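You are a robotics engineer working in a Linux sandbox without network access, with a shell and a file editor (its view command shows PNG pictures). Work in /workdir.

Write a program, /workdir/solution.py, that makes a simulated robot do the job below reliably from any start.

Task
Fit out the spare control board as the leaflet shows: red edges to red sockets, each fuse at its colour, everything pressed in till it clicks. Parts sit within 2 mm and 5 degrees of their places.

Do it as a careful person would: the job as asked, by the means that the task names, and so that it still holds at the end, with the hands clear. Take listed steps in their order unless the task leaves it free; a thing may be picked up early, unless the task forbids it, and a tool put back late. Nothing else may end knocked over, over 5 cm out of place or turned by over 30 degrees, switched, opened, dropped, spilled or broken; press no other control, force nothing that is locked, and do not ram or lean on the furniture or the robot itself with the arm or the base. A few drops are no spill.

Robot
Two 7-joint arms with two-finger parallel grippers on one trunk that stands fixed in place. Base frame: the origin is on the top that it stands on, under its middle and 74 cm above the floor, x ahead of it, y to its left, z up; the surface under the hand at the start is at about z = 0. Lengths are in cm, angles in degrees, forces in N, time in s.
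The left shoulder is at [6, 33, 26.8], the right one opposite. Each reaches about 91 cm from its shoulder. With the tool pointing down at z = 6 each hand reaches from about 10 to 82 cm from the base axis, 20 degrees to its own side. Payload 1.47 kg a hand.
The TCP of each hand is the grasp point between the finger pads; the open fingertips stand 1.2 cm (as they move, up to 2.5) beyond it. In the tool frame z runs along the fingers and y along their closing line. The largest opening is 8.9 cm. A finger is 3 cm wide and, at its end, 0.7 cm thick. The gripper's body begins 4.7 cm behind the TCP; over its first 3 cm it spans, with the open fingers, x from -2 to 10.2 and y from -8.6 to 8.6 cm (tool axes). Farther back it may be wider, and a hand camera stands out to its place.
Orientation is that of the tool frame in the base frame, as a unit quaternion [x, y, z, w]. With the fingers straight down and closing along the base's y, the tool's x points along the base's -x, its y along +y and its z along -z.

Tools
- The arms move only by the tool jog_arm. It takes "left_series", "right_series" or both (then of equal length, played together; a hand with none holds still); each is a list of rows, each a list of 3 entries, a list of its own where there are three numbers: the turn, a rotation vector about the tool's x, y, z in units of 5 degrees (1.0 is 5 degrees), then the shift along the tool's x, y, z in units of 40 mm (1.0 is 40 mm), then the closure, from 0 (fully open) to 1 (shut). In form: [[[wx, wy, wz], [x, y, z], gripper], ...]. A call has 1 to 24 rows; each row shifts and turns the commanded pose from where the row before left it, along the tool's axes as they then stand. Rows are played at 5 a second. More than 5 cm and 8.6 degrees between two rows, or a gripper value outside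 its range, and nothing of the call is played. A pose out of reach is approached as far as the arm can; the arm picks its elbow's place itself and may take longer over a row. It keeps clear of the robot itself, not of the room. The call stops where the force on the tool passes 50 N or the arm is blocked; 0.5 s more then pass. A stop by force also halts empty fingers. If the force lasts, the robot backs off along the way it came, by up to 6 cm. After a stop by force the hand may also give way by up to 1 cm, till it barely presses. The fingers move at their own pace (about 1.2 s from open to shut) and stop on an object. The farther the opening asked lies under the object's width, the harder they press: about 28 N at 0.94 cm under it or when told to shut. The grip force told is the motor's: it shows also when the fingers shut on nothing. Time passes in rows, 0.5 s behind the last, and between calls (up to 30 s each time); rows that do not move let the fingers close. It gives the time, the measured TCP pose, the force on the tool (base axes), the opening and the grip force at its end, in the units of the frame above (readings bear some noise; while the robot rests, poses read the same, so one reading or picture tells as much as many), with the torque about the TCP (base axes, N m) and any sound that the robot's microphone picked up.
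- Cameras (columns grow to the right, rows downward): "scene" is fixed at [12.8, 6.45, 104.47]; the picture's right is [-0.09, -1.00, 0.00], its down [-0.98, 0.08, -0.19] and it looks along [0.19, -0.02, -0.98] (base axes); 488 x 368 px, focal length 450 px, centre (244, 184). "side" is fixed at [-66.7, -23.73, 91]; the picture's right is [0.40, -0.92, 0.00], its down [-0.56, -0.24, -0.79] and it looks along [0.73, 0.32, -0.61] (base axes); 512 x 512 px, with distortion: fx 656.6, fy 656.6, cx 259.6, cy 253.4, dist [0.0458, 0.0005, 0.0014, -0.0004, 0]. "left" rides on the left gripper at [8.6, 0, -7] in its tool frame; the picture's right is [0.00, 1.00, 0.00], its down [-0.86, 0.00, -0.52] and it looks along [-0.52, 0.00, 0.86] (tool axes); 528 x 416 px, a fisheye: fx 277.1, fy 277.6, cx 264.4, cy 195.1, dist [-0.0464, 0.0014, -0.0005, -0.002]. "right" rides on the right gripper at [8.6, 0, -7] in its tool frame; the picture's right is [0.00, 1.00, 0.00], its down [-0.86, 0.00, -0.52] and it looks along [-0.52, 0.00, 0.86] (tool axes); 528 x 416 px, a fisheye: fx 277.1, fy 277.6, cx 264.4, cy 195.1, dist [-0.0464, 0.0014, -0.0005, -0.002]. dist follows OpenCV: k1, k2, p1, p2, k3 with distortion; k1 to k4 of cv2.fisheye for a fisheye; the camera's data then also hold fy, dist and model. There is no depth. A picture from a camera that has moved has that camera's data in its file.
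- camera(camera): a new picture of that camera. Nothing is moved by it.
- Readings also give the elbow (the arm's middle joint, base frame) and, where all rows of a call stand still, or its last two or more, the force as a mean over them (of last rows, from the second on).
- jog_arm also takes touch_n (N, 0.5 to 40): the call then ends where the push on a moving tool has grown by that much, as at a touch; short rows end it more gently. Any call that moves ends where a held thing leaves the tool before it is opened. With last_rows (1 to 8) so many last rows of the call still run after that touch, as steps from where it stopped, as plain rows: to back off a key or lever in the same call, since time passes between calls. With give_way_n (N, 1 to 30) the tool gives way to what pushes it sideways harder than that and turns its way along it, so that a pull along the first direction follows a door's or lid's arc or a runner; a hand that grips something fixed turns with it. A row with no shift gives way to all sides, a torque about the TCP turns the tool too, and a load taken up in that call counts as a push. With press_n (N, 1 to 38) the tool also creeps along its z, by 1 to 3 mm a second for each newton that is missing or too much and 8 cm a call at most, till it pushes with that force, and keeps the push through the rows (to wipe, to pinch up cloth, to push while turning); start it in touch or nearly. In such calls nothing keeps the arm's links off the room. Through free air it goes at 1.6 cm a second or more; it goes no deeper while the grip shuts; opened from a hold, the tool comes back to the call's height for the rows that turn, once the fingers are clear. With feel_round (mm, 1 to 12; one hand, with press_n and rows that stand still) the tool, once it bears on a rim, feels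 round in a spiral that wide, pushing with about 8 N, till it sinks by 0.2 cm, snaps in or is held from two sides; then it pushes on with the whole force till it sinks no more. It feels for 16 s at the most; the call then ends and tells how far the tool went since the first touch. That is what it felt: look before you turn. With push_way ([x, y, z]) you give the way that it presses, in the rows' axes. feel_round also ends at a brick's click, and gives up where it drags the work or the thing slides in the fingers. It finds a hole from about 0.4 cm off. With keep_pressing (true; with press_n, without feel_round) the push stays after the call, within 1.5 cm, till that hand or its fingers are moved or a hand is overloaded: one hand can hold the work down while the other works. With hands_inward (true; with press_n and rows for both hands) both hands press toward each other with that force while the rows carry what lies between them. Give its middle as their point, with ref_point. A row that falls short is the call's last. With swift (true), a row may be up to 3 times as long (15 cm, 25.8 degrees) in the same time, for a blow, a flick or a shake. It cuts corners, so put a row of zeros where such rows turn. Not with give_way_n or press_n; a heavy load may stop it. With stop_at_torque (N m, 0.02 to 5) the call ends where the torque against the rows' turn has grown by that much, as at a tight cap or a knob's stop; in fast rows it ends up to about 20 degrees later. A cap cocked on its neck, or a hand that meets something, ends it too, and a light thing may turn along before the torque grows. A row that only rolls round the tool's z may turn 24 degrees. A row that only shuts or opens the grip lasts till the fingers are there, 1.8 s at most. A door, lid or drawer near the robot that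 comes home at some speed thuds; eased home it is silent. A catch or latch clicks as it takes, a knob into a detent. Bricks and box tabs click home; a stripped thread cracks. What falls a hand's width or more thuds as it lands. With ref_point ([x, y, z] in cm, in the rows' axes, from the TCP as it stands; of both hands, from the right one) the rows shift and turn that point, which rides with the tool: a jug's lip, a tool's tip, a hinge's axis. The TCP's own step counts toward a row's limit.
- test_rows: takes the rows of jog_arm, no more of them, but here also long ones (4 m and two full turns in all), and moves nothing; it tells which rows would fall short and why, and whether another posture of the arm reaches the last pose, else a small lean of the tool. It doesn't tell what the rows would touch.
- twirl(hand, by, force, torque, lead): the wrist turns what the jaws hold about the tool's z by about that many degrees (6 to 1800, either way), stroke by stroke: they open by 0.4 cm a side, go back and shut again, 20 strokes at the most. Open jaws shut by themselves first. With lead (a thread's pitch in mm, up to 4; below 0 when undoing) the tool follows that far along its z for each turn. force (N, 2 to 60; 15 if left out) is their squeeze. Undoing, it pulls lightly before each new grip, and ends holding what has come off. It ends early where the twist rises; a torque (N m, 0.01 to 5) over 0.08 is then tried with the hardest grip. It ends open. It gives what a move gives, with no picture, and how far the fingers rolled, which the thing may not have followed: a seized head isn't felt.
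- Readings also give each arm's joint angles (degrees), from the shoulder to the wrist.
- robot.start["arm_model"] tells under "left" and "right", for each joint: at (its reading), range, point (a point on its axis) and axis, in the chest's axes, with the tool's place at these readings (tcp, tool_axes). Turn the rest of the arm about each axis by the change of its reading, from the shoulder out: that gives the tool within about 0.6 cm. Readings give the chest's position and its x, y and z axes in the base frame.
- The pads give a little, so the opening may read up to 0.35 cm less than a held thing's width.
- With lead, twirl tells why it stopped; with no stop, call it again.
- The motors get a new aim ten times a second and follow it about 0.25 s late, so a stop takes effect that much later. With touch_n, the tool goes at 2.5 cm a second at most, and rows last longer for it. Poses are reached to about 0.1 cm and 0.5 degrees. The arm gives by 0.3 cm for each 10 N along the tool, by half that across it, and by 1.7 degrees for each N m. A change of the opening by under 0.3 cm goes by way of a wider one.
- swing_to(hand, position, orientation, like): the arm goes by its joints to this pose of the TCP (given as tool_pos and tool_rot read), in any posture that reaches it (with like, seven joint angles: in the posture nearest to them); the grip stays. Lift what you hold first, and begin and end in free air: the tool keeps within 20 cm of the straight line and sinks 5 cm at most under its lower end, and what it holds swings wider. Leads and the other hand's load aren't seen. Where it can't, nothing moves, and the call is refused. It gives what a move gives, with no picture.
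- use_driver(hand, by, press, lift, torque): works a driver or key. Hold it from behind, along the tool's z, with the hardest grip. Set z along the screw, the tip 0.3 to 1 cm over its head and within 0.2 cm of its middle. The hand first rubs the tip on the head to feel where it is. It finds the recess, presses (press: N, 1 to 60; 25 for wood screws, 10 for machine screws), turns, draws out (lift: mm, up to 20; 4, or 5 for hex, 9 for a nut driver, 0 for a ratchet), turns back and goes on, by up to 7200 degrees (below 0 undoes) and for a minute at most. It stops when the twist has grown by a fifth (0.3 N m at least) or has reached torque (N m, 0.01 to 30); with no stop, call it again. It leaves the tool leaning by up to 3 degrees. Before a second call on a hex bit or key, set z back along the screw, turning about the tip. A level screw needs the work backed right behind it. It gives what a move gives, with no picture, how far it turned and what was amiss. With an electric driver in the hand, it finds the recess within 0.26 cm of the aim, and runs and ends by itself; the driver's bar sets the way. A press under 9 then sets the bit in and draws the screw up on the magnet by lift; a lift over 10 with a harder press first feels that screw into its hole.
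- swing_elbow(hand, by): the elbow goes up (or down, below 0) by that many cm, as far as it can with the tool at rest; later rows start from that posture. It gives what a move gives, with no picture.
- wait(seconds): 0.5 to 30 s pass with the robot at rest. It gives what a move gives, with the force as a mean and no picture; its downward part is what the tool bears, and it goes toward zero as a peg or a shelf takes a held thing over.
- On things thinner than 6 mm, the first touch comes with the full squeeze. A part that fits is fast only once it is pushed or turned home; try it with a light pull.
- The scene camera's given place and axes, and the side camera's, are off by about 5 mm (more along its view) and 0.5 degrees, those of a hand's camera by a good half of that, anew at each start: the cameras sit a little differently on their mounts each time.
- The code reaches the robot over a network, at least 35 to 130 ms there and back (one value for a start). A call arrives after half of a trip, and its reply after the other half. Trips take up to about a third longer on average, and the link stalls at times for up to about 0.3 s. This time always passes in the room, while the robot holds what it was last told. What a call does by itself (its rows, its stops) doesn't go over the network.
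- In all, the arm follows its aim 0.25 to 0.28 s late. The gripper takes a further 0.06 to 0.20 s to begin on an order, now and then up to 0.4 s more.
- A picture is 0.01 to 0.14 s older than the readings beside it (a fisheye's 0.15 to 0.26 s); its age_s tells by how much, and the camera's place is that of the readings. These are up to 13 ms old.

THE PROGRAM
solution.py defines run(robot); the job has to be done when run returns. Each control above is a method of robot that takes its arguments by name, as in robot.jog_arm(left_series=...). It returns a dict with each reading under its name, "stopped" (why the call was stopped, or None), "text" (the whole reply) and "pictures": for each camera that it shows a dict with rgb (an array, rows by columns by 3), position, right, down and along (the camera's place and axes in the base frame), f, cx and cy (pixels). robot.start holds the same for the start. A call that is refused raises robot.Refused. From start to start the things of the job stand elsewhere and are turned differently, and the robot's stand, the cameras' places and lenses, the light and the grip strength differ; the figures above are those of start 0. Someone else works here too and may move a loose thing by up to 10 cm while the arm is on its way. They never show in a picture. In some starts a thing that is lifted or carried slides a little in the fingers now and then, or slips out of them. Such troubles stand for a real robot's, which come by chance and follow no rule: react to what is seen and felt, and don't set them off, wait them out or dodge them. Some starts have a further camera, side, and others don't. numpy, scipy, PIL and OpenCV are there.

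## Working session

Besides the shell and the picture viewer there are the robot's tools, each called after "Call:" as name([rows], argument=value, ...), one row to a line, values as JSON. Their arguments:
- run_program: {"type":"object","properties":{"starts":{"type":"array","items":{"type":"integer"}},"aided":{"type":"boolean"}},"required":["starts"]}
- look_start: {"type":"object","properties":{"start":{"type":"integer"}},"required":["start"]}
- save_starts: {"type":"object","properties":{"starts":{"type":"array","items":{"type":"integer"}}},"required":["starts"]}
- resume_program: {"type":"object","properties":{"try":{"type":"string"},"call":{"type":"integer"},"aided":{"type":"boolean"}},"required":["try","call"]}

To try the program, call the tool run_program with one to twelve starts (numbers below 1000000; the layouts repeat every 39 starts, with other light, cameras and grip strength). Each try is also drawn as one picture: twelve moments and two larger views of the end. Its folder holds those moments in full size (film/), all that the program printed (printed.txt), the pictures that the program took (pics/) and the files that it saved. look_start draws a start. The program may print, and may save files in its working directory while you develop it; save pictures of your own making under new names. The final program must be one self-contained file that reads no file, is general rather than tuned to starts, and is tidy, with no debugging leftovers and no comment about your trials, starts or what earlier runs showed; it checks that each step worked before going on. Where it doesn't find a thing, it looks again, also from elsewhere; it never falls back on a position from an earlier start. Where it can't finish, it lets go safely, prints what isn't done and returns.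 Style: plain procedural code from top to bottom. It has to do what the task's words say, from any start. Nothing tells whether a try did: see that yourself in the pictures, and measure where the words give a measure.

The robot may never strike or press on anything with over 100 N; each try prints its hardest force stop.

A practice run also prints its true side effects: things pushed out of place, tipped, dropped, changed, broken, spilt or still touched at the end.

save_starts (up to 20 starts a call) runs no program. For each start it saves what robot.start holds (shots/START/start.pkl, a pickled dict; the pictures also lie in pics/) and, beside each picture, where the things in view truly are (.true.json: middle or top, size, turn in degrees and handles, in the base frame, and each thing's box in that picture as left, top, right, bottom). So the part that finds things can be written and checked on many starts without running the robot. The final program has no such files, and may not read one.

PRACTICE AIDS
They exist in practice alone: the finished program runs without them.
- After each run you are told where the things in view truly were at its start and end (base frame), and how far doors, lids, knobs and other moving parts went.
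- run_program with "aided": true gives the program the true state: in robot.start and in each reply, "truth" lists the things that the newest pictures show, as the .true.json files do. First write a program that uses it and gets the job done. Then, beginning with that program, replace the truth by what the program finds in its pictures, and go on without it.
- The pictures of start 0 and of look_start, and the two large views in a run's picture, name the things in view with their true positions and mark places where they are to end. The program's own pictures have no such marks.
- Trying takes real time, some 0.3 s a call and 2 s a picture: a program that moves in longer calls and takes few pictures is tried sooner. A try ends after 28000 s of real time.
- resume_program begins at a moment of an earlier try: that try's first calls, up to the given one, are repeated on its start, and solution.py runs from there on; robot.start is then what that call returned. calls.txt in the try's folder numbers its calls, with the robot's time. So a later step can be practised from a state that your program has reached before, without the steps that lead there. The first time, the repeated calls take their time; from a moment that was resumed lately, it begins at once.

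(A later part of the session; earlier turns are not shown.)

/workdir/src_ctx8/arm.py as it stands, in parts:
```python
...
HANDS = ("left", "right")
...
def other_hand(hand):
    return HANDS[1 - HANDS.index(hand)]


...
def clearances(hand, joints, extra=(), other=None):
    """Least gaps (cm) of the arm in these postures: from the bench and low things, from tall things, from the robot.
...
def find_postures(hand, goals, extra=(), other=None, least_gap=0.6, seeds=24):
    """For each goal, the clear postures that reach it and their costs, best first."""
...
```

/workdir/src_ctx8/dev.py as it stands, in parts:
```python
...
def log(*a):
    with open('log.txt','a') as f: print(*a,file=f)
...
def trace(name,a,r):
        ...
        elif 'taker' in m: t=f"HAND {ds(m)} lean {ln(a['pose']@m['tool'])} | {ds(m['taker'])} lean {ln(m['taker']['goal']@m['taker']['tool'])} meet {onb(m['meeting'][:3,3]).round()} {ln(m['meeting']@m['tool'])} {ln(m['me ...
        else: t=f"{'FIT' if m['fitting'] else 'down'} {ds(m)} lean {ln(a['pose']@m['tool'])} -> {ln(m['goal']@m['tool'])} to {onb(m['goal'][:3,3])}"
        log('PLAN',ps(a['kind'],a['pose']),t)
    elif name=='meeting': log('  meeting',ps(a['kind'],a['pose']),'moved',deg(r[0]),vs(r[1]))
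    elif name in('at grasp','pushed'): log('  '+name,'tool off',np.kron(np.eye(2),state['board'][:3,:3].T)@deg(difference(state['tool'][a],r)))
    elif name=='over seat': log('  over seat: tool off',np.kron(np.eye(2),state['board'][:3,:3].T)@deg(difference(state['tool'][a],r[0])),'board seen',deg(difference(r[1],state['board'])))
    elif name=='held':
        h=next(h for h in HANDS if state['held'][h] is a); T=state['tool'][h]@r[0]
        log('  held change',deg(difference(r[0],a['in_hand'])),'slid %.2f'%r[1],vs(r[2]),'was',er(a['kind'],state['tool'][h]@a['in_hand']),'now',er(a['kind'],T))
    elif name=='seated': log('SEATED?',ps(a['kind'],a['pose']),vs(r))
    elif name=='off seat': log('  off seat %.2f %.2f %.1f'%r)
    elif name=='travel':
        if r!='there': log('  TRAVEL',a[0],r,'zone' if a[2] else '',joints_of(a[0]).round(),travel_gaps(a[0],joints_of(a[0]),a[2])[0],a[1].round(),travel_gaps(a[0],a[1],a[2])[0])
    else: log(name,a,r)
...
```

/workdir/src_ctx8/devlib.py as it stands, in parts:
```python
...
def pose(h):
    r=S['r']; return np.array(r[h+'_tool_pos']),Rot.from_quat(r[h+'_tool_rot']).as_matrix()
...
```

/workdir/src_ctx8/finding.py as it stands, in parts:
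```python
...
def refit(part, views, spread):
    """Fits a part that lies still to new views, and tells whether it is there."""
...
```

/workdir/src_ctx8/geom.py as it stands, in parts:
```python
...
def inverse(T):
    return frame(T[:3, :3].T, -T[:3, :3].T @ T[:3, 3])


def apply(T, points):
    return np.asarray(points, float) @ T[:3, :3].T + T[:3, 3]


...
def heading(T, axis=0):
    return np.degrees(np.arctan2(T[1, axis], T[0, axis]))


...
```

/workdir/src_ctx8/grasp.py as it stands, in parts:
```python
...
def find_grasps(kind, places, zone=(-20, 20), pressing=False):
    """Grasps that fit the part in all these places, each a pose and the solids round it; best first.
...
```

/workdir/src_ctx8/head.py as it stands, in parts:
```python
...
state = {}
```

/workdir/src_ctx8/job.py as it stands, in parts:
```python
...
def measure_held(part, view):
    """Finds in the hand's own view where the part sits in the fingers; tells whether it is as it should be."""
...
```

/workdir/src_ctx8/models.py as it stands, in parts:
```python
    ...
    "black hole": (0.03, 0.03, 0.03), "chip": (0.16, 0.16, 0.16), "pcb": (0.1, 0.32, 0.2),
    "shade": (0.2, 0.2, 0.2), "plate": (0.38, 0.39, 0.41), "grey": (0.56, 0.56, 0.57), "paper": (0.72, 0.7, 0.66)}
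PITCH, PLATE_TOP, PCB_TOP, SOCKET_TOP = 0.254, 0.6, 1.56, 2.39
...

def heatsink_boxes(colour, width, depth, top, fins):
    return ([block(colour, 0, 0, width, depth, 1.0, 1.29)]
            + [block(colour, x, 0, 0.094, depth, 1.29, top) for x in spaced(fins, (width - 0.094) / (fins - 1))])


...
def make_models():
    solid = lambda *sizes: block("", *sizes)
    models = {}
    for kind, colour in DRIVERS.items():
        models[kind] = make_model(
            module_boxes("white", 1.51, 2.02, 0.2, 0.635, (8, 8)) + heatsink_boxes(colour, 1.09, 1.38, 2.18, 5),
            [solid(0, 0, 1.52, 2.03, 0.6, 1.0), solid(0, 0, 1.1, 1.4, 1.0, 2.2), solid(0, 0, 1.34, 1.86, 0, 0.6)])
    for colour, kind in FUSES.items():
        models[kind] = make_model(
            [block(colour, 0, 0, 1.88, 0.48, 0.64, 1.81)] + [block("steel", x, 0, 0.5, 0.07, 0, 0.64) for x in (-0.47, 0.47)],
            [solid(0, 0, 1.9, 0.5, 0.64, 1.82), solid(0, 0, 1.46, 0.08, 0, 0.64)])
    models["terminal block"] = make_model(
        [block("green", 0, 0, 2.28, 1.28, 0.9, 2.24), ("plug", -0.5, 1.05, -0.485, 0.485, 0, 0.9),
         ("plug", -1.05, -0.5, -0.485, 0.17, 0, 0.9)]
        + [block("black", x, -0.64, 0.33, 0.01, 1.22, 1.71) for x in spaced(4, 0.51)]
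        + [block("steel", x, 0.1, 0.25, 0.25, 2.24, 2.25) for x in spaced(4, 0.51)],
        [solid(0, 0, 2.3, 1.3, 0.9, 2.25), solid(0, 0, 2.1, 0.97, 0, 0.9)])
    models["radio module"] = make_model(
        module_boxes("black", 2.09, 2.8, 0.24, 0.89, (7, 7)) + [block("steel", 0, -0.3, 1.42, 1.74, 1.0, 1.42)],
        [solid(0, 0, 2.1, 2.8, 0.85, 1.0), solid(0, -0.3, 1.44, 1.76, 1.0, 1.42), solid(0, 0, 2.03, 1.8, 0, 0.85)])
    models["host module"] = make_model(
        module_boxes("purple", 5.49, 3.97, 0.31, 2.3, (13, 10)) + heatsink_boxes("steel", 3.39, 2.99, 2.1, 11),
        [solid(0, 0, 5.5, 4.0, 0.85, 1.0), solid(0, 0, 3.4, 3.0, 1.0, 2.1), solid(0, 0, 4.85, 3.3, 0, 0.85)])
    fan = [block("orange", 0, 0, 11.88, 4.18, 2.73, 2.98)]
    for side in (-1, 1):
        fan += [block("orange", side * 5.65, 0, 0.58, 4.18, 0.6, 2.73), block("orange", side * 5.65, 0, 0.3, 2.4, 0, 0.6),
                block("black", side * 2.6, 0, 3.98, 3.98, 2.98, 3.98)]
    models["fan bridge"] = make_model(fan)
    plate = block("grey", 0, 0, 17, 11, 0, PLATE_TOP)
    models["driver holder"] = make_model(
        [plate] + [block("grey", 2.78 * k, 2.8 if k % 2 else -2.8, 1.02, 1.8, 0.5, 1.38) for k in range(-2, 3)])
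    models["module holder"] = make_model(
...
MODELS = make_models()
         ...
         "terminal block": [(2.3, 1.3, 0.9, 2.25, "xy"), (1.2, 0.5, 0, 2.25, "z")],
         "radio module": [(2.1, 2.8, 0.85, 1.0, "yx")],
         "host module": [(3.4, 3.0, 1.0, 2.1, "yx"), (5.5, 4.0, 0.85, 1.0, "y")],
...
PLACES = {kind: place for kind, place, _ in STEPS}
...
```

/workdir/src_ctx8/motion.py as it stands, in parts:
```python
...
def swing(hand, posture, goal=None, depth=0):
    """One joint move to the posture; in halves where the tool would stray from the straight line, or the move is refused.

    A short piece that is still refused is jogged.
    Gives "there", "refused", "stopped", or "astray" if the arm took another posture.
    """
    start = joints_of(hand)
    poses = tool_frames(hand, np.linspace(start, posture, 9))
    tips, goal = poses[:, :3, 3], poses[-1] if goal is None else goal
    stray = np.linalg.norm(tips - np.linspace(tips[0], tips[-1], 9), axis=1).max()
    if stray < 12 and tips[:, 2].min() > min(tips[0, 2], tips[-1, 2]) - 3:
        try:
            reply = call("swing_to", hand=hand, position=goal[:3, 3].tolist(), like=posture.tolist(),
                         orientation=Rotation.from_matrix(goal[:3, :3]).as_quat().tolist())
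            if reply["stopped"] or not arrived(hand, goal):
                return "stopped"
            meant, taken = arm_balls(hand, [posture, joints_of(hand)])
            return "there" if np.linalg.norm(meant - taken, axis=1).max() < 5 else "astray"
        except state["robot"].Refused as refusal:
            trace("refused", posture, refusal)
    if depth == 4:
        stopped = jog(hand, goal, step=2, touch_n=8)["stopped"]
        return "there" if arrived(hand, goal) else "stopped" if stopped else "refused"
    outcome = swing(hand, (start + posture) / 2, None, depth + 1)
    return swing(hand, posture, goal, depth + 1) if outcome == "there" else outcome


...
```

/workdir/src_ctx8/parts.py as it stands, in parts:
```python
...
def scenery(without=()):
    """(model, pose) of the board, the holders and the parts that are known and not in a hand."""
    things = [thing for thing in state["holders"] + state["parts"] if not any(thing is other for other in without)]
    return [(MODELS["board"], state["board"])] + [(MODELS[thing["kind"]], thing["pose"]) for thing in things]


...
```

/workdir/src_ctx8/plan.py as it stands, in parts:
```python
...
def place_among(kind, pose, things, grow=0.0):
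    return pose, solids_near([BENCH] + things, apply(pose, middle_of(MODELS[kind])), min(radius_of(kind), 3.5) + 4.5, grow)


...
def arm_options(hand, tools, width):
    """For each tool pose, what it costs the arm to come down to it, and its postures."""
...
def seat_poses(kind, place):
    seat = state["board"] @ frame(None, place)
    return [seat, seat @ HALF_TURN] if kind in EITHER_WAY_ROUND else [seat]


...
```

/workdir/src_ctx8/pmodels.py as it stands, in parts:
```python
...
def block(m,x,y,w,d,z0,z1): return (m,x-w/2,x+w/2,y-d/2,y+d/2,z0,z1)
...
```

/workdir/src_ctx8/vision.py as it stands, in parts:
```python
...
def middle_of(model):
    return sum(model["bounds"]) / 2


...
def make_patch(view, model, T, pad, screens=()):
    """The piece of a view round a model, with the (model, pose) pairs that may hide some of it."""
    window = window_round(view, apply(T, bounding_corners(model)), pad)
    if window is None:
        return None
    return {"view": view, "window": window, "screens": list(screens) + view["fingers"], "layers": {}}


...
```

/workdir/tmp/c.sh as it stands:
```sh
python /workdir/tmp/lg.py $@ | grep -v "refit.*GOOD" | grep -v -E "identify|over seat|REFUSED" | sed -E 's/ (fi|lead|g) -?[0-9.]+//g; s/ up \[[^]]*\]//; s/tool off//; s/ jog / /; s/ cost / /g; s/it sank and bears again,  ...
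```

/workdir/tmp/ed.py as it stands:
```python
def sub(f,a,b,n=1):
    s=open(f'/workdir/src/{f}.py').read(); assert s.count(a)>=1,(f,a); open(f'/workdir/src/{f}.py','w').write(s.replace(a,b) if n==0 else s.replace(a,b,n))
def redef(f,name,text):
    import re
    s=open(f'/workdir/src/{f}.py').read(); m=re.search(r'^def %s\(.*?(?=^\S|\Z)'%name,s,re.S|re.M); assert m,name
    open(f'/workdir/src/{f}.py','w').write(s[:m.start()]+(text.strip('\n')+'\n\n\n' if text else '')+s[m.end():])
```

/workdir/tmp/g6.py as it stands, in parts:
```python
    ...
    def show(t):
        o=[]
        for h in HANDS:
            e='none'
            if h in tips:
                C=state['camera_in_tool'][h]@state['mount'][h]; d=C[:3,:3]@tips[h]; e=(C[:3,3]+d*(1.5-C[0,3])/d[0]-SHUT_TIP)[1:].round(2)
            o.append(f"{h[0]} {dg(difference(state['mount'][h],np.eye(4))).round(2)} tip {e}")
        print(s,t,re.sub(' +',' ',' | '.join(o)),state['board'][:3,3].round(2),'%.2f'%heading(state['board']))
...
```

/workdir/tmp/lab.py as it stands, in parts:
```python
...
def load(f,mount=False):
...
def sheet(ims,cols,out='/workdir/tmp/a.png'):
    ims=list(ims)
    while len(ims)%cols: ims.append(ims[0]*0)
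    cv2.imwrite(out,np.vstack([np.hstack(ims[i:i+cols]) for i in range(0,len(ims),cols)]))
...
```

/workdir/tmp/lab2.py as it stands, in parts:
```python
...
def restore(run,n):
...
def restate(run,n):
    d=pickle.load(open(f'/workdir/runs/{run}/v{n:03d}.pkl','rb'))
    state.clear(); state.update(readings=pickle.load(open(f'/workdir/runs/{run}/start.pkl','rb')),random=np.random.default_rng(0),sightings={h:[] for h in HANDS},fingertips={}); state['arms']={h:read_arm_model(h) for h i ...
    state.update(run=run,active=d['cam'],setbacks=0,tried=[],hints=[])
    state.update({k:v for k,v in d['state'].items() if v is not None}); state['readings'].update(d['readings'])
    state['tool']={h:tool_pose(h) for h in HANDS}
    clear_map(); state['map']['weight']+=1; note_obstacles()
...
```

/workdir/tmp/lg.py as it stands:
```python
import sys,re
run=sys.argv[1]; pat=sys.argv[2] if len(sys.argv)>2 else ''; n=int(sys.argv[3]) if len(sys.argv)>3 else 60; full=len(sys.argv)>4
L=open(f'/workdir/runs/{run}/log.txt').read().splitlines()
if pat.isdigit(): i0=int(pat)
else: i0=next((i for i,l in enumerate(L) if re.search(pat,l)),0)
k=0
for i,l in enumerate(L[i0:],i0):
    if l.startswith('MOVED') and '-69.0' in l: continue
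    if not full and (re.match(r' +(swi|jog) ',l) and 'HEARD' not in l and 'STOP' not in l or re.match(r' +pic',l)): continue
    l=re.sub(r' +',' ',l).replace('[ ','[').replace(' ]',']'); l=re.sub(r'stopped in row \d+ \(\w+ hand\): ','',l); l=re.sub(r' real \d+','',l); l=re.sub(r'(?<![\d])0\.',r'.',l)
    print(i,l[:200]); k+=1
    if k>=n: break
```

```bash
cd /workdir && sed -n '596,603p;632,640p;648,652p' runs/023_start26/log.txt | cut -c1-200; grep -n "feel_round" runs/023_start26/calls.txt | tail -6 | cut -c1-420
```

```text
  held change [-0.18  0.   -0.01 -0.17 -4.64  0.94] slid 0.09 sh 0.49 fi 0.18 hue 0.86 lead 0.48 g 200 bad was [err -6,-2,8 tilt 0/2] now [err -6,8,9 tilt 5/2]
  over seat: tool off [-0.03 -0.16  1.07  4.58  0.28 -1.04] board seen [-0.03 -0.01 -0.02  0.02 -0.03  0.04]
     jog l t 796.7 [-3.79 -2.49  6.33] lean 4 gap 3.38 F [-0.3, 0.2, 0.1]    real 2393
  at grasp tool off [ 0.03 -0.03  0.74  0.42  0.15  0.37]
     jog l t 798.4 [-3.77 -2.38  6.1 ] lean 4 gap 3.38 F [0.3, -0.7, -1.6]  STOP stopped in row 6 (left hand): touch  real 2397
  pushed tool off [0.05 0.07 0.51 0.53 0.2  0.37]
     jog l t 815.7 [-3.79 -2.36  5.9 ] lean 4 gap 3.38 F [-3.3, 1.0, 9.6]    real 2445
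  pushed tool off [0.03 0.1  0.31 0.17 0.17 0.37]
  over seat: tool off [-0.06  0.01  1.03  0.41 -0.35 -0.11] board seen [-0.03 -0.01 -0.03  0.03 -0.04  0.01]
     jog l t 857.8 [-3.78 -2.56  6.29] lean 2 gap 3.38 F [-1.8, -2.3, 0.7]    real 2553
     jog l t 858.6 [-3.81 -2.62  6.28] lean 1 gap 3.38 F [-2.3, -2.2, -0.1]    real 2555
     jog l t 859.5 [-3.82 -2.6   6.27] lean 1 gap 3.38 F [-4.5, -3.4, 2.5]    real 2558
  at grasp tool off [ 0.04 -0.04  0.72 -0.1  -0.08 -0.22]
     jog l t 861.2 [-3.79 -2.56  6.06] lean 1 gap 3.38 F [-0.6, -0.4, 0.3]  STOP stopped in row 6 (left hand): touch  real 2561
  pushed tool off [ 0.07  0.01  0.51 -0.05 -0.19 -0.22]
     jog l t 878.2 [-3.8  -2.53  5.86] lean 2 gap 3.38 F [-6.9, 0.3, 9.4]    real 2602
  pushed tool off [ 0.06  0.04  0.31 -0.39 -0.35 -3.55]
     jog l t 885.2 [-3.74 -2.55  6.28] lean 1 gap 3.38 F [0.3, -0.4, 0.5]    real 2621
  at grasp tool off [ 0.01 -0.    0.74  0.25  0.03  0.04]
     jog l t 886.8 [-3.77 -2.56  6.14] lean 1 gap 3.38 F [-0.1, 0.8, 0.1]  STOP stopped in row 5 (left hand): touch  real 2624
  pushed tool off [-0.02 -0.02  0.6   0.14 -0.02 -0.06]
     jog l t 894.1 [-3.84 -2.54  5.57] lean 1 gap 3.38 F [0.3, -0.4, 1.6]  STOP stopped in row 5 (left hand): it sank and bears again, or is held from two sides HEARD snap real 2643
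```

```bash
cd /workdir && W=150 sh tmp/c.sh 023_start12 980 26; python tmp/lg.py 023_start12 980 32 f | cut -c1-150; echo; W=170 sh tmp/c.sh 023_start26 658 14;  python tmp/lg.py 023_start26 658 18 f | cut -c1-150
```

```text
980 PLAN fan bridge [-.16 14.92 1.98] [err -3,7,-3 tilt 0/0] FIT right 1.20 grip 1,1 bite 1.16 tip [-.18 . 1.95] lean 15 -> 15 to [-1.5 2.5 1.58]
991  at grasp  [.09 -.08 -.03 -. .31 -.51]
998  held change [.09 . .03 -.04 2.1 -.47] slid .07 sh .05 hue .85 bad was [err -13,1,2 tilt 0/0] now [err -16,1,2 tilt 2/0]
1004  held change [-.09 . .01 -.01 -.35 -.32] slid .02 sh .35 hue .85 bad was [err 11,12,-2 tilt 0/0] now [err 5,8,-5 tilt 0/0]
1006  r t 1330.6 [35.94 16.3 4.27] lean 16 gap 4.21 F [.7, -.3, .5] STOP touch
1012 PLAN fan bridge [36.31 16.56 2.01] [err -5,-2,-1 tilt 0/0] FIT right .99 grip 1,1 bite 1.15 tip [.18 . 1.96] lean 15 -> 15 to [-1.5 2.5 1.58]
1022  at grasp  [.04 -.06 -.02 .28 -.06 .01]
1028  held change [.03 -.01 . -. 2.4 -.28] slid .01 sh -.00 hue .85 bad was [err -3,10,5 tilt 0/0] now [err 2,9,6 tilt 3/0]
1034  held change [-.05 .01 . -.27 -.13 -.1] slid .00 sh .47 hue .85 bad was [err -7,-4,3 tilt 0/0] now [err -6,-1,2 tilt 0/0]
1036  r t 1376.5 [40.09 14.59 4.27] lean 15 gap 4.2 F [-.5, -1.0, 1.8] STOP touch
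1042 PLAN fan bridge [39.95 14.19 2.] [err -2,10,-2 tilt 0/0] FIT right 1.17 grip 1,1 bite 1.16 tip [.18 . 1.94] lean 15 -> 15 to [-1.5 2.5 1.58]
1052  at grasp  [.11 -.01 -.05 -.06 .22 .05]
1058  held change [.09 -.01 .03 .12 1.74 -.34] slid .03 sh .11 hue .85 bad was [err -5,5,3 tilt 0/0] now [err -9,4,3 tilt 2/0]
1062  held change [.17 -. .04 -.09 2.78 -.48] slid .09 sh -.03 hue .85 bad was [err -9,5,0 tilt 0/1] now [err -17,4,0 tilt 3/1]
1069  held change [-.15 .01 -.01 .01 -1.93 .27] slid .03 sh .53 hue .85 GOOD was [err -11,-7,5 tilt 0/2] now [err -7,0,3 tilt 2/2]
1071  r t 1423.0 [37.93 18.2 4.23] lean 15 gap 4.2 F [1.1, .5, -.8] STOP touch
1077 PLAN fan bridge [37.67 17.85 1.98] [err 0,7,-3 tilt 0/0] FIT right 1.39 grip 1,1 bite 1.13 tip [.19 . 1.98] lean -15 -> -15 to [-1.5 2.5 1.58]
980 PLAN fan bridge [-.16 14.92 1.98] up [. -. 1.] [err -3,7,-3 tilt 0/0] FIT right cost 1.20 grip 1,1 bite 1.16 tip [-.18 . 1.95] lean 15 -> 15 to [-
981  swi r t 1299.3 [.43 14.35 11.64] lean 14 gap 3.86 F [-.1, .9, .1] dq 1
982  swi r t 1300.2 [.22 14.79 9.78] lean 15 gap 3.86 F [-.4, -.2, -.7] dq 2
983  jog r t 1301.4 [.28 14.81 9.73] lean 15 gap 5.02 F [-.9, -.2, -.6]
984  jog r t 1302.5 [.24 14.75 8.19] lean 15 gap 5.02 F [-.4, -.7, .8]
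985  pic 178 right
986  refit fan bridge [-.2 14.95 2.] up [-. . 1.] [err -7,9,-1 tilt 0/0] moved [.04 .04 .02 .02 -.31 .06] sh .64 fi .55 hue .85 lead .00 g 1754 GOOD
987  jog r t 1305.5 [.34 14.67 5.21] lean 15 gap 5.02 F [.4, -.6, -.1]
988  pic 179 right
989  refit fan bridge [-.2 14.97 2.] up [-. -. 1.] [err -7,12,-1 tilt 0/0] moved [.03 . -. .1 -.01 -.04] sh .56 fi .51 hue .85 lead .00 g 1837 GOOD
990  jog r t 1307.8 [.31 14.73 4.22] lean 15 gap 5.02 F [-.3, -.5, .1]
991  at grasp tool off [.09 -.08 -.03 -. .31 -.51]
992  jog r t 1309.5 [.26 14.73 4.22] lean 15 gap 4.21 F [.0, .1, .7]
993  jog r t 1312.1 [.23 14.65 9.27] lean 15 gap 4.21 F [.4, .2, -1.0]
994  swi r t 1313.1 [.1 14.85 12.12] lean 15 gap 4.21 F [-.3, -.1, -.9] dq 0
995  swi r t 1314.4 [-1. 2.5 11.28] lean 15 gap 4.21 F [-1.0, 1.2, -.8] dq 2
996  jog r t 1316.2 [-.93 2.51 8.59] lean 15 gap 4.21 F [1.1, -.2, -.1]
997  pic 180 right
998  held change [.09 . .03 -.04 2.1 -.47] slid .07 sh .05 fi .19 hue .85 lead .00 g 62 bad was [err -13,1,2 tilt 0/0] now [err -16,1,2 tilt 2/0]
999  jog r t 1319.8 [-.81 2.37 12.64] lean 15 gap 4.21 F [-.1, .0, -1.1]
1000  jog r t 1321.1 [-.81 2.36 12.61] lean 15 gap 4.21 F [.6, .4, -.8]
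1001  swi r t 1324.5 [36.04 16.3 9.74] lean 15 gap 4.21 F [.2, -1.0, .0] dq 1
1002  jog r t 1326.9 [35.97 16.27 5.68] lean 15 gap 4.21 F [.3, -.4, .3]
1003  pic 181 right
1004  held change [-.09 . .01 -.01 -.35 -.32] slid .02 sh .35 fi .29 hue .85 lead .00 g 882 bad was [err 11,12,-2 tilt 0/0] now [err 5,8,-5 tilt 0/0]
1005  jog r t 1328.9 [35.99 16.26 4.74] lean 16 gap 4.21 F [-.8, -.1, -.8]
1006  jog r t 1330.6 [35.94 16.3 4.27] lean 16 gap 4.21 F [.7, -.3, .5] STOP touch
1007  jog r t 1331.7 [35.94 16.3 4.26] lean 16 gap 5.03 F [-.3, .2, -.7]
1008  jog r t 1334.3 [35.76 16.26 9.28] lean 16 gap 5.03 F [-.4, .8, .1]
1009  jog r t 1335.9 [35.81 16.3 9.26] lean 16 gap .01 F [.3, -.5, .3]
1010  swi r t 1340.5 [1.61 4.58 19.59] lean 31 gap .01 F [-.1, -.5, .8] dq 2
1011  pic 182 right

658 PLAN fan bridge [.82 14.24 2.] [err -5,1,-2 tilt 0/0] None
668 PLAN fan bridge [.82 14.22 2.02] [err -6,0,-1 tilt 0/0] FIT left 1.48 grip 1,1 bite .95 tip [-.02 . 2.04] lean 1 -> 1 to [-1.5 2.5 1.58]
673  refit fan bridge [.62 13.99 2.01] moved [-.03 .31 -.01 .2 .18 9.63] sh -4.58 hue .86 bad
658 PLAN fan bridge [.82 14.24 2.] up [-. -. 1.] [err -5,1,-2 tilt 0/0] None
659  jog l t 901.3 [-3.81 -2.59 10.56] lean 1 gap .0 F [.2, .9, .3]
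660  swi l t 903.4 [4.25 12.4 19.66] lean 31 gap .0 F [.2, .4, .0] dq 2
661  pic 117 left
662  swi l t 906.3 [-5.26 16.58 15.1] lean 15 gap .0 F [.0, .6, -.7] dq 0
663  pic 118 left
664  swi l t 911.7 [-.74 10.37 15.04] lean 15 gap .0 F [.1, .7, .4] dq 2
665  pic 119 left
666  identify at [-2. 14.2 .73] [12.5 . .1 . 6.4 . .3 . .] fan bridge [.82 14.22 2.02] up [.01 . 1.] [err -6,0,-1 tilt 0/0] sh .89 fi .67 hue .88 lead
667  refit fan bridge [.82 14.22 2.02] up [.01 . 1.] [err -6,0,-1 tilt 0/0] moved [-. . -. -.01 -.01 -.01] sh .89 fi .67 hue .88 lead .00 g 5641 GOOD
668 PLAN fan bridge [.82 14.22 2.02] up [.01 . 1.] [err -6,0,-1 tilt 0/0] FIT left cost 1.48 grip 1,1 bite .95 tip [-.02 . 2.04] lean 1 -> 1 to [-1.5 
669  swi l t 918.8 [.84 14.25 9.94] lean 1 gap .0 F [-.1, .4, .1] dq 2
670  jog l t 920.4 [.82 14.23 9.94] lean 1 gap 4.98 F [.2, -.4, .5]
671  jog l t 921.7 [.81 14.25 8.44] lean 1 gap 4.98 F [.2, .0, .3]
672  pic 120 left
673  refit fan bridge [.62 13.99 2.01] up [.01 .01 1.] moved [-.03 .31 -.01 .2 .18 9.63] sh -4.58 fi -2.80 hue .86 lead .00 g -2155 bad
674  jog l t 924.0 [.79 14.22 9.86] lean 1 gap 4.98 F [-1.0, .6, -.3]
675  jog l t 925.7 [.79 14.23 9.85] lean 1 gap .01 F [-.1, -.3, .5]
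```

```bash
cd /workdir && grep -E "^PLAN fan" runs/023_start26/log.txt | cut -c1-120 | tail -3; ls runs/023_start26/v*.pkl | tail -1; cat > tmp/h2.py <<'EOF'
exec(open('/workdir/tmp/lab2.py').read())
import glob
N=len(glob.glob('/workdir/runs/023_start26/v*.pkl'))
for n in range(N,N-30,-1):
    restate('023_start26',n)
    f=[p for p in state['parts'] if p['kind']=='fan bridge']
    if f: break
if not f:
    restate('023_start26',120); f=[p for p in state['parts'] if p['kind']=='fan bridge']
part=f[0]; B=inverse(state['board'])
print(n,(B@part['pose'])[:3,3],heading(B@part['pose']),'leaflet',(B@state['leaflet'])[:3,3],heading(B@state['leaflet']), 'shoulders',[apply(B,state['arms'][h]['points'][0]) for h in HANDS])
kind=part['kind']; others=scenery([part]); start=place_among(kind,part['pose'],others,0.08)
for seat in seat_poses(kind,PLACES[kind]):
    g=find_grasps(kind,[start,place_among(kind,seat,others)],pressing=True)
    print(len(g),[round(x['cost'],1) for x in g[:12]])
    for hand in HANDS:
        for nm,pose in(('start',part['pose']),('seat',seat)):
            c,_=arm_options(hand,[pose@x['tool'] for x in g],g[0]['width']); print(hand,nm,np.isfinite(c).sum(),np.sort(c)[:4])
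            if nm=='start':
                r=find_postures(hand,[pose@x['tool'] for x in g],[],None,-30,24)
                best=[clearances(hand,q,(),state['parking'][other_hand(hand)]) for q,_ in r if len(q)]
                best=np.vstack(best); print('   ',best[np.argsort(-best.min(1))[:3]].round(1).tolist())
EOF
python tmp/h2.py
```

```text
PLAN fan bridge [-5.01 15.19  2.02] up [ 0. -0.  1.] [err -9,0,-1 tilt 0/0] None
PLAN fan bridge [-5.01 15.17  2.03] up [-0.   -0.01  1.  ] [err -9,-2,1 tilt 1/0] None
PLAN fan bridge [-5.03 15.18  2.03] up [ 0.01 -0.    1.  ] [err -10,0,0 tilt 0/0] None
runs/023_start26/v257.pkl
228 [ 0.81  14.224  0.026] -178.37205998678206 leaflet [-5.202 29.056 -0.   ] 3.5999999999999766 shoulders [array([  8.687, -31.606,  26.787]), array([55.163, 15.255, 26.864])]
30 [np.float64(0.3), np.float64(0.3), np.float64(0.3), np.float64(0.3), np.float64(0.3), np.float64(0.3), np.float64(0.4), np.float64(0.4), np.float64(0.4), np.float64(0.4), np.float64(0.6), np.float64(0.6)]
left start 4 [1.173 1.188 1.205 1.206]
    [[5.1, 0.4, 4.1], [5.1, 0.4, 4.1], [5.1, 0.4, 4.1]]
left seat 26 [0.01  0.01  0.011 0.013]
right start 4 [1.239 1.281 1.369 1.749]
    [[5.1, 0.4, 2.5], [5.1, 0.4, 4.1], [5.1, 0.4, 4.1]]
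right seat 20 [0.157 0.171 0.186 0.204]
30 [np.float64(0.3), np.float64(0.3), np.float64(0.3), np.float64(0.3), np.float64(0.3), np.float64(0.3), np.float64(0.4), np.float64(0.4), np.float64(0.4), np.float64(0.4), np.float64(0.6), np.float64(0.6)]
left start 0 [inf inf inf inf]
    [[5.1, 0.4, 4.1], [5.1, 0.4, 4.1], [5.1, 0.4, 4.1]]
left seat 26 [0.012 0.012 0.014 0.014]
right start 0 [inf inf inf inf]
    [[5.1, 0.4, 4.1], [5.1, 0.4, 4.1], [5.1, 0.4, 4.1]]
right seat 20 [0.16  0.176 0.189 0.215]
```

```bash
cd /workdir && cat > tmp/h1.py <<'EOF'
exec(open('/workdir/tmp/lab2.py').read())
ims=[]; kind=sys.argv[1]
for a in sys.argv[2:]:
    run,n=a.split(':'); v=restore('023_start'+run,int(n))
    held=[p for p in state['held'].values() if p]
    if held: part=held[0]; T=v['tool']@part['in_hand']
    else:
        part=[p for p in state['parts'] if p['kind']==kind][0]; T=part['pose']
    m=MODELS[kind]
    patch=make_patch(v,m,T,8,scenery([part]))
    ims.append(show(m,T,patch,400))
sheet(ims,2)
EOF
python tmp/h1.py "fan bridge" 12:179 12:180 12:181 26:120
```

```text
(no output)
```

View /workdir/tmp/a.png

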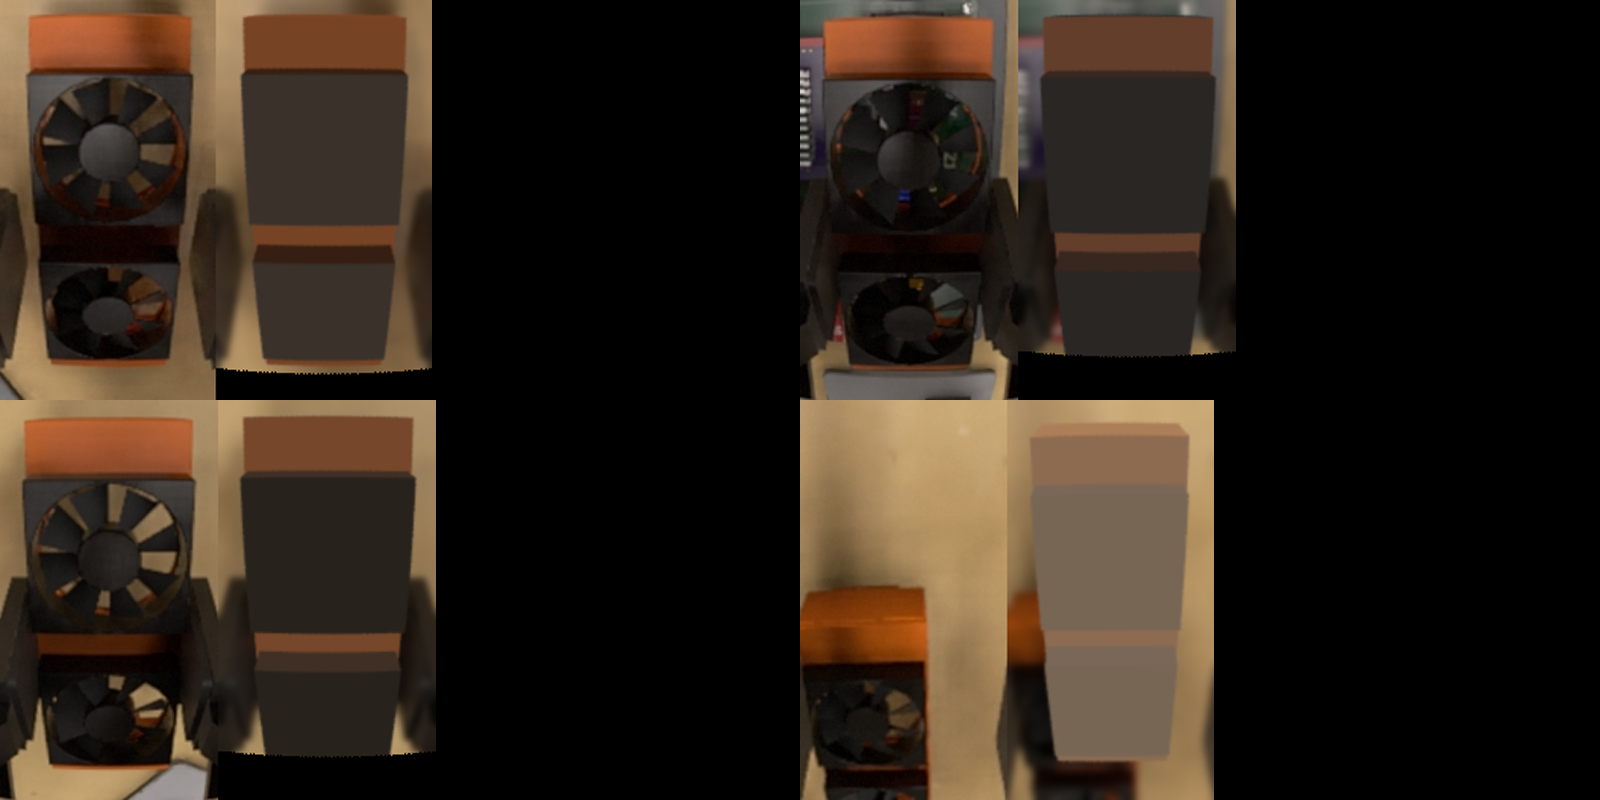

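```bash
cd /workdir && python - <<'EOF'
import pickle,glob,numpy as np
R=[]
for f in glob.glob('runs/023_start*/swings.pkl'):
    with open(f,'rb') as h:
        while True:
            try: R.append(pickle.load(h))
            except EOFError: break
d=np.array([np.abs(r['like']-r['q0']) for r in R]); m=d.max(1)
print(len(R)/8,[(t,round((2**np.ceil(np.log2(np.maximum(m/t,1)))).sum()/8),round(np.ceil(m/t).sum()/8)) for t in(45,60,75,90,120)])
print(np.percentile(m,[25,50,75,90,97]))
EOF
tail -3 runs/023_start30/log.txt; tail -2 runs/023_start30/calls.txt | cut -c1-200; wc -l runs/023_start30/calls.txt; python - <<'EOF'
import re,numpy as np
L=open('/workdir/runs/023_start30/log.txt').read().splitlines()
prev=None; out={'swi':[], 'jog':[]}; pic=False
for l in L:
    m=re.match(r' +(swi|jog) .* t ([\d.]+) .*real (\d+)',l)
    if m:
        t,r=float(m[2]),int(m[3])
        if prev and not pic: out[m[1]].append((t-prev[0],r-prev[1]))
        prev=(t,r); pic=False
    else: pic=True
for k,v in out.items():
    v=np.array(v); print(k,len(v),v.sum(0),np.polyfit(v[:,0],v[:,1],1))
EOF
```

```text
214.25 [(45, 476, 426), (60, 375, 351), (75, 319, 305), (90, 281, 272), (120, 246, 243)]
[ 31.33745454  54.82318768  85.54863574 135.66560149 199.17375022]
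     swi l t 1079.4 [-40.27  -3.08  32.73] lean 0 gap 4.65 F [-0.7, 0.5, 0.3] dq 0   real 3062
     swi l t 1081.8 [-46.44 -42.31  32.43] lean 0 gap 4.65 F [0.2, 0.1, -0.5] dq 2   real 3067
     swi l t 1083.1 [-46.4  -42.25  20.43] lean 0 gap 4.65 F [-0.1, -0.4, -0.3] dq 3   real 3068
549 1081.8 s swing_to
550 1083.1 s swing_to
550 runs/023_start30/calls.txt
swi 103 [209.3 501. ] [ 2.57861426 -0.37576664]
jog 102 [203.4 476. ] [ 2.80475037 -0.92633554]
```

```bash
cd /workdir && cat > tmp/e.py <<'EOF'
exec(open('/workdir/tmp/ed.py').read())
# models
sub('models','''"radio module": [(2.1, 2.8, 0.85, 1.0, "yx")],''','''"radio module": [(2.1, 2.8, 0.85, 1.0, "y"), (1.44, 1.2, 1.0, 1.42, "x")],''')
sub('models','''def heatsink_boxes(colour, width, depth, top, fins):
    return ([block(colour, 0, 0, width, depth, 1.0, 1.29)]''','''def heatsink_boxes(colour, floor, width, depth, top, fins):
    return ([block(floor, 0, 0, width, depth, 1.0, 1.29)]''')
sub('models','heatsink_boxes(colour, 1.09,','heatsink_boxes(colour, colour, 1.09,')
sub('models','heatsink_boxes("steel", 3.39,','heatsink_boxes("steel", "plate", 3.39,')
sub('models','''fan = [block("orange", 0, 0, 11.88, 4.18, 2.73, 2.98)]''','''fan = [block("orange", 0, 0, 11.88, 4.18, 2.73, 2.98), block("rust", 0, 0, 1.3, 4.16, 2.98, 2.985)]''')
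sub('models','''"shade": (0.2, 0.2, 0.2),''','''"rust": (0.4, 0.16, 0.05), "shade": (0.2, 0.2, 0.2),''')
# swings
sub('motion','''"""One joint move to the posture; in halves where the tool would stray from the straight line, or the move is refused.
''','''"""One joint move to the posture; in halves where it is long, strays from the straight line, or is refused.
''')
sub('motion','''    if stray < 12 and tips''','''    if np.abs(posture - start).max() < 75 and stray < 12 and tips''')
sub('motion','''    if depth == 4:''','''    if depth == 5:''')
EOF
python tmp/e.py && cat > tmp/h3.py <<'EOF'
exec(open('/workdir/tmp/lab2.py').read())
kind=sys.argv[1]
def trace(name,a,r):
    B=state['board'][:3,:3]
    if name=='refit': print('  refit',apply(inverse(state['board']),apply(r[0],middle_of(MODELS[kind]))).round(2),(B.T@r[0][:3,2]).round(3),{k:round(float(v),2) for k,v in r[1].items()})
    if name=='held':
        T=V['tool']@r[0]; print('  held',apply(inverse(state['board']),apply(T,middle_of(MODELS[kind]))).round(2),(B.T@T[:3,2]).round(3),'slid %.2f'%r[1],{k:round(float(v),2) for k,v in r[2].items()})
for a in sys.argv[2:]:
    run,n=a.split(':'); V=restore('023_start'+run,int(n))
    L=open(f'/workdir/runs/023_start{run}/log.txt').read().split(f'  pic {n} ')[1].splitlines()[1]
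    print(a,re.sub(' +',' ',L)[:190])
    held=[p for p in state['held'].values() if p]
    if held: measure_held(held[0],V)
    else: refit([p for p in state['parts'] if p['kind']==kind][0],[V],0.25)
EOF
python tmp/h3.py "host module" 30:101 30:106 30:124 30:136 30:138 26:103 26:110 26:111 21:124 21:130 21:144; python tmp/h3.py "fan bridge" 12:179 12:180 12:181
```

```text
30:101  refit host module [ -3.26 -18.21 1.04] up [ 0.03 -0. 1. ] [err -12,0,5 tilt 1/0] moved [-0.01 -0.02 0.01 -1.75 -0.8 -0.27] sh -0.10 fi 0.24 hue 0.90 lead 0.66 g -78 bad
  refit [ -3.21 -18.2    1.05] [0. 0. 1.] {'share': -0.1, 'fine': 0.51, 'hue': 0.91, 'gain': -76.79, 'lead': 0.66, 'good': 0.0}
30:106  refit host module [ -3.26 -18.25 1.06] up [ 0.03 -0. 1. ] [err -11,-4,6 tilt 2/0] moved [-0.04 -0.02 0.01 -1.91 -1.13 -0.29] sh -0.14 fi 0.33 hue 0.90 lead 0.72 g -99 bad
  refit [ -3.22 -18.23   1.07] [-0.003  0.002  1.   ] {'share': -0.14, 'fine': 0.52, 'hue': 0.91, 'gain': -99.42, 'lead': 0.72, 'good': 0.0}
30:124  refit host module [ -3.24 -18.24 1.17] up [ 0.02 -0.01 1. ] [err -9,-3,17 tilt 1/0] moved [-0.01 -0.01 0.09 -0.1 0.52 -0.2 ] sh 0.43 fi 0.31 hue 0.89 lead 0.43 g 776 bad
  refit [ -3.37 -18.32   1.09] [0.009 0.016 1.   ] {'share': 0.48, 'fine': 0.28, 'hue': 0.9, 'gain': 910.0, 'lead': 0.12, 'good': 0.0}
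30:136  refit host module [ -3.13 -18.17 1.18] up [ 0.03 -0.01 1. ] [err 2,4,18 tilt 2/0] moved [ 0.03 -0.06 0.11 -2.6 -1.52 0.25] sh 0.60 fi 0.27 hue 0.89 lead 0.39 g 1136 GOOD
  refit [ -3.21 -18.21   1.11] [-0.005  0.007  1.   ] {'share': 0.72, 'fine': 0.66, 'hue': 0.9, 'gain': 1341.8, 'lead': 0.24, 'good': 1.0}
30:138  held change [ 0.03 0.04 -0.02 -1.02 0.49 -1.01] slid 0.01 sh 0.63 fi 0.28 hue 0.52 lead 0.00 g 1250 GOOD was [err -6,-3,20 tilt 0/2] now [err -8,-4,23 tilt 2/2]
  held [-3.89 -2.65  3.85] [0.039 0.003 0.999] slid 0.04 {'share': 0.7, 'fine': 0.62, 'hue': 0.54, 'gain': 1406.2, 'lead': 0.0, 'good': 1.0}
26:103  refit host module [18.67 13.44 1.08] up [ 0.01 -0.01 1. ] [err -3,-1,5 tilt 1/0] moved [-0.01 -0. -0. 0.6 -0.48 -0.1 ] sh 0.70 fi 0.18 hue 0.89 lead 0.41 g 569 bad
  refit [18.72 13.45  1.07] [ 0.005 -0.003  1.   ] {'share': 0.77, 'fine': 0.57, 'hue': 0.89, 'gain': 675.07, 'lead': 0.43, 'good': 1.0}
26:110  held change [0. 0.03 0. 0.55 0.08 0.89] slid 0.09 sh 0.41 fi 0.10 hue 0.86 lead 0.54 g 112 bad was [err -3,2,1 tilt 0/1] now [err -7,2,1 tilt 1/1]
  held [-3.87 -2.61  5.71] [0.003 0.008 1.   ] slid 0.03 {'share': 0.52, 'fine': 0.52, 'hue': 0.86, 'gain': 144.79, 'lead': 0.73, 'good': 1.0}
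26:111  held change [-0.18 0. -0.01 -0.17 -4.64 0.94] slid 0.09 sh 0.49 fi 0.18 hue 0.86 lead 0.48 g 200 bad was [err -6,-2,8 tilt 0/2] now [err -6,8,9 tilt 5/2]
  held [-3.99 -2.59  3.9 ] [-0.014 -0.031  0.999] slid 0.09 {'share': 0.6, 'fine': 0.29, 'hue': 0.86, 'gain': 266.51, 'lead': 0.48, 'good': 1.0}
21:124  refit host module [-13.94 -13.35 1.05] up [0.01 0.01 1. ] [err 1,5,6 tilt 1/0] moved [-0.04 -0.01 -0.02 0.44 0.79 0.41] sh 0.61 fi 0.18 hue 0.80 lead 0.59 g 401 bad
  refit [-13.91 -13.33   1.04] [-0.001  0.001  1.   ] {'share': 0.73, 'fine': 0.62, 'hue': 0.81, 'gain': 483.19, 'lead': 0.6, 'good': 1.0}
21:130  refit host module [-13.94 -13.32 1.05] up [ 0. -0. 1.] [err 1,7,6 tilt 0/0] moved [-0.04 -0.02 -0.02 0.94 0.55 -0.24] sh 0.64 fi 0.18 hue 0.89 lead 0.58 g 428 bad
  refit [-13.91 -13.31   1.05] [0.001 0.004 1.   ] {'share': 0.75, 'fine': 0.61, 'hue': 0.89, 'gain': 510.9, 'lead': 0.59, 'good': 1.0}
21:144  held change [ 0.01 0.04 -0.02 0.39 -0.33 1.43] slid 0.04 sh 0.58 fi 0.31 hue 0.86 lead 0.58 g 249 GOOD was [err 4,-2,2 tilt 0/2] now [err 0,-4,4 tilt 1/2]
  held [-3.97 -2.57  3.83] [ 0.006 -0.019  1.   ] slid 0.02 {'share': 0.63, 'fine': 0.61, 'hue': 0.86, 'gain': 270.17, 'lead': 0.71, 'good': 1.0}
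12:179  refit fan bridge [-0.2 14.97 2. ] up [-0. -0. 1.] [err -7,12,-1 tilt 0/0] moved [ 0.03 0. -0. 0.1 -0.01 -0.04] sh 0.56 fi 0.51 hue 0.85 lead 0.00 g 1837 GOOD
  refit [-0.21 14.98  2.01] [ 0.003 -0.001  1.   ] {'share': 0.72, 'fine': 0.61, 'hue': 0.82, 'gain': 2353.3, 'lead': 0.0, 'good': 1.0}
12:180  held change [ 0.09 0. 0.03 -0.04 2.1 -0.47] slid 0.07 sh 0.05 fi 0.19 hue 0.85 lead 0.00 g 62 bad was [err -13,1,2 tilt 0/0] now [err -16,1,2 tilt 2/0]
  held [-1.55  2.56  6.43] [ 0.029 -0.001  1.   ] slid 0.04 {'share': 0.39, 'fine': 0.31, 'hue': 0.82, 'gain': 524.41, 'lead': 0.0, 'good': 0.0}
12:181  held change [-0.09 0. 0.01 -0.01 -0.35 -0.32] slid 0.02 sh 0.35 fi 0.29 hue 0.85 lead 0.00 g 882 bad was [err 11,12,-2 tilt 0/0] now [err 5,8,-5 tilt 0/0]
  held [36.42 16.66  3.46] [0.007 0.005 1.   ] slid 0.03 {'share': 0.51, 'fine': 0.35, 'hue': 0.82, 'gain': 1283.07, 'lead': 0.0, 'good': 1.0}
```

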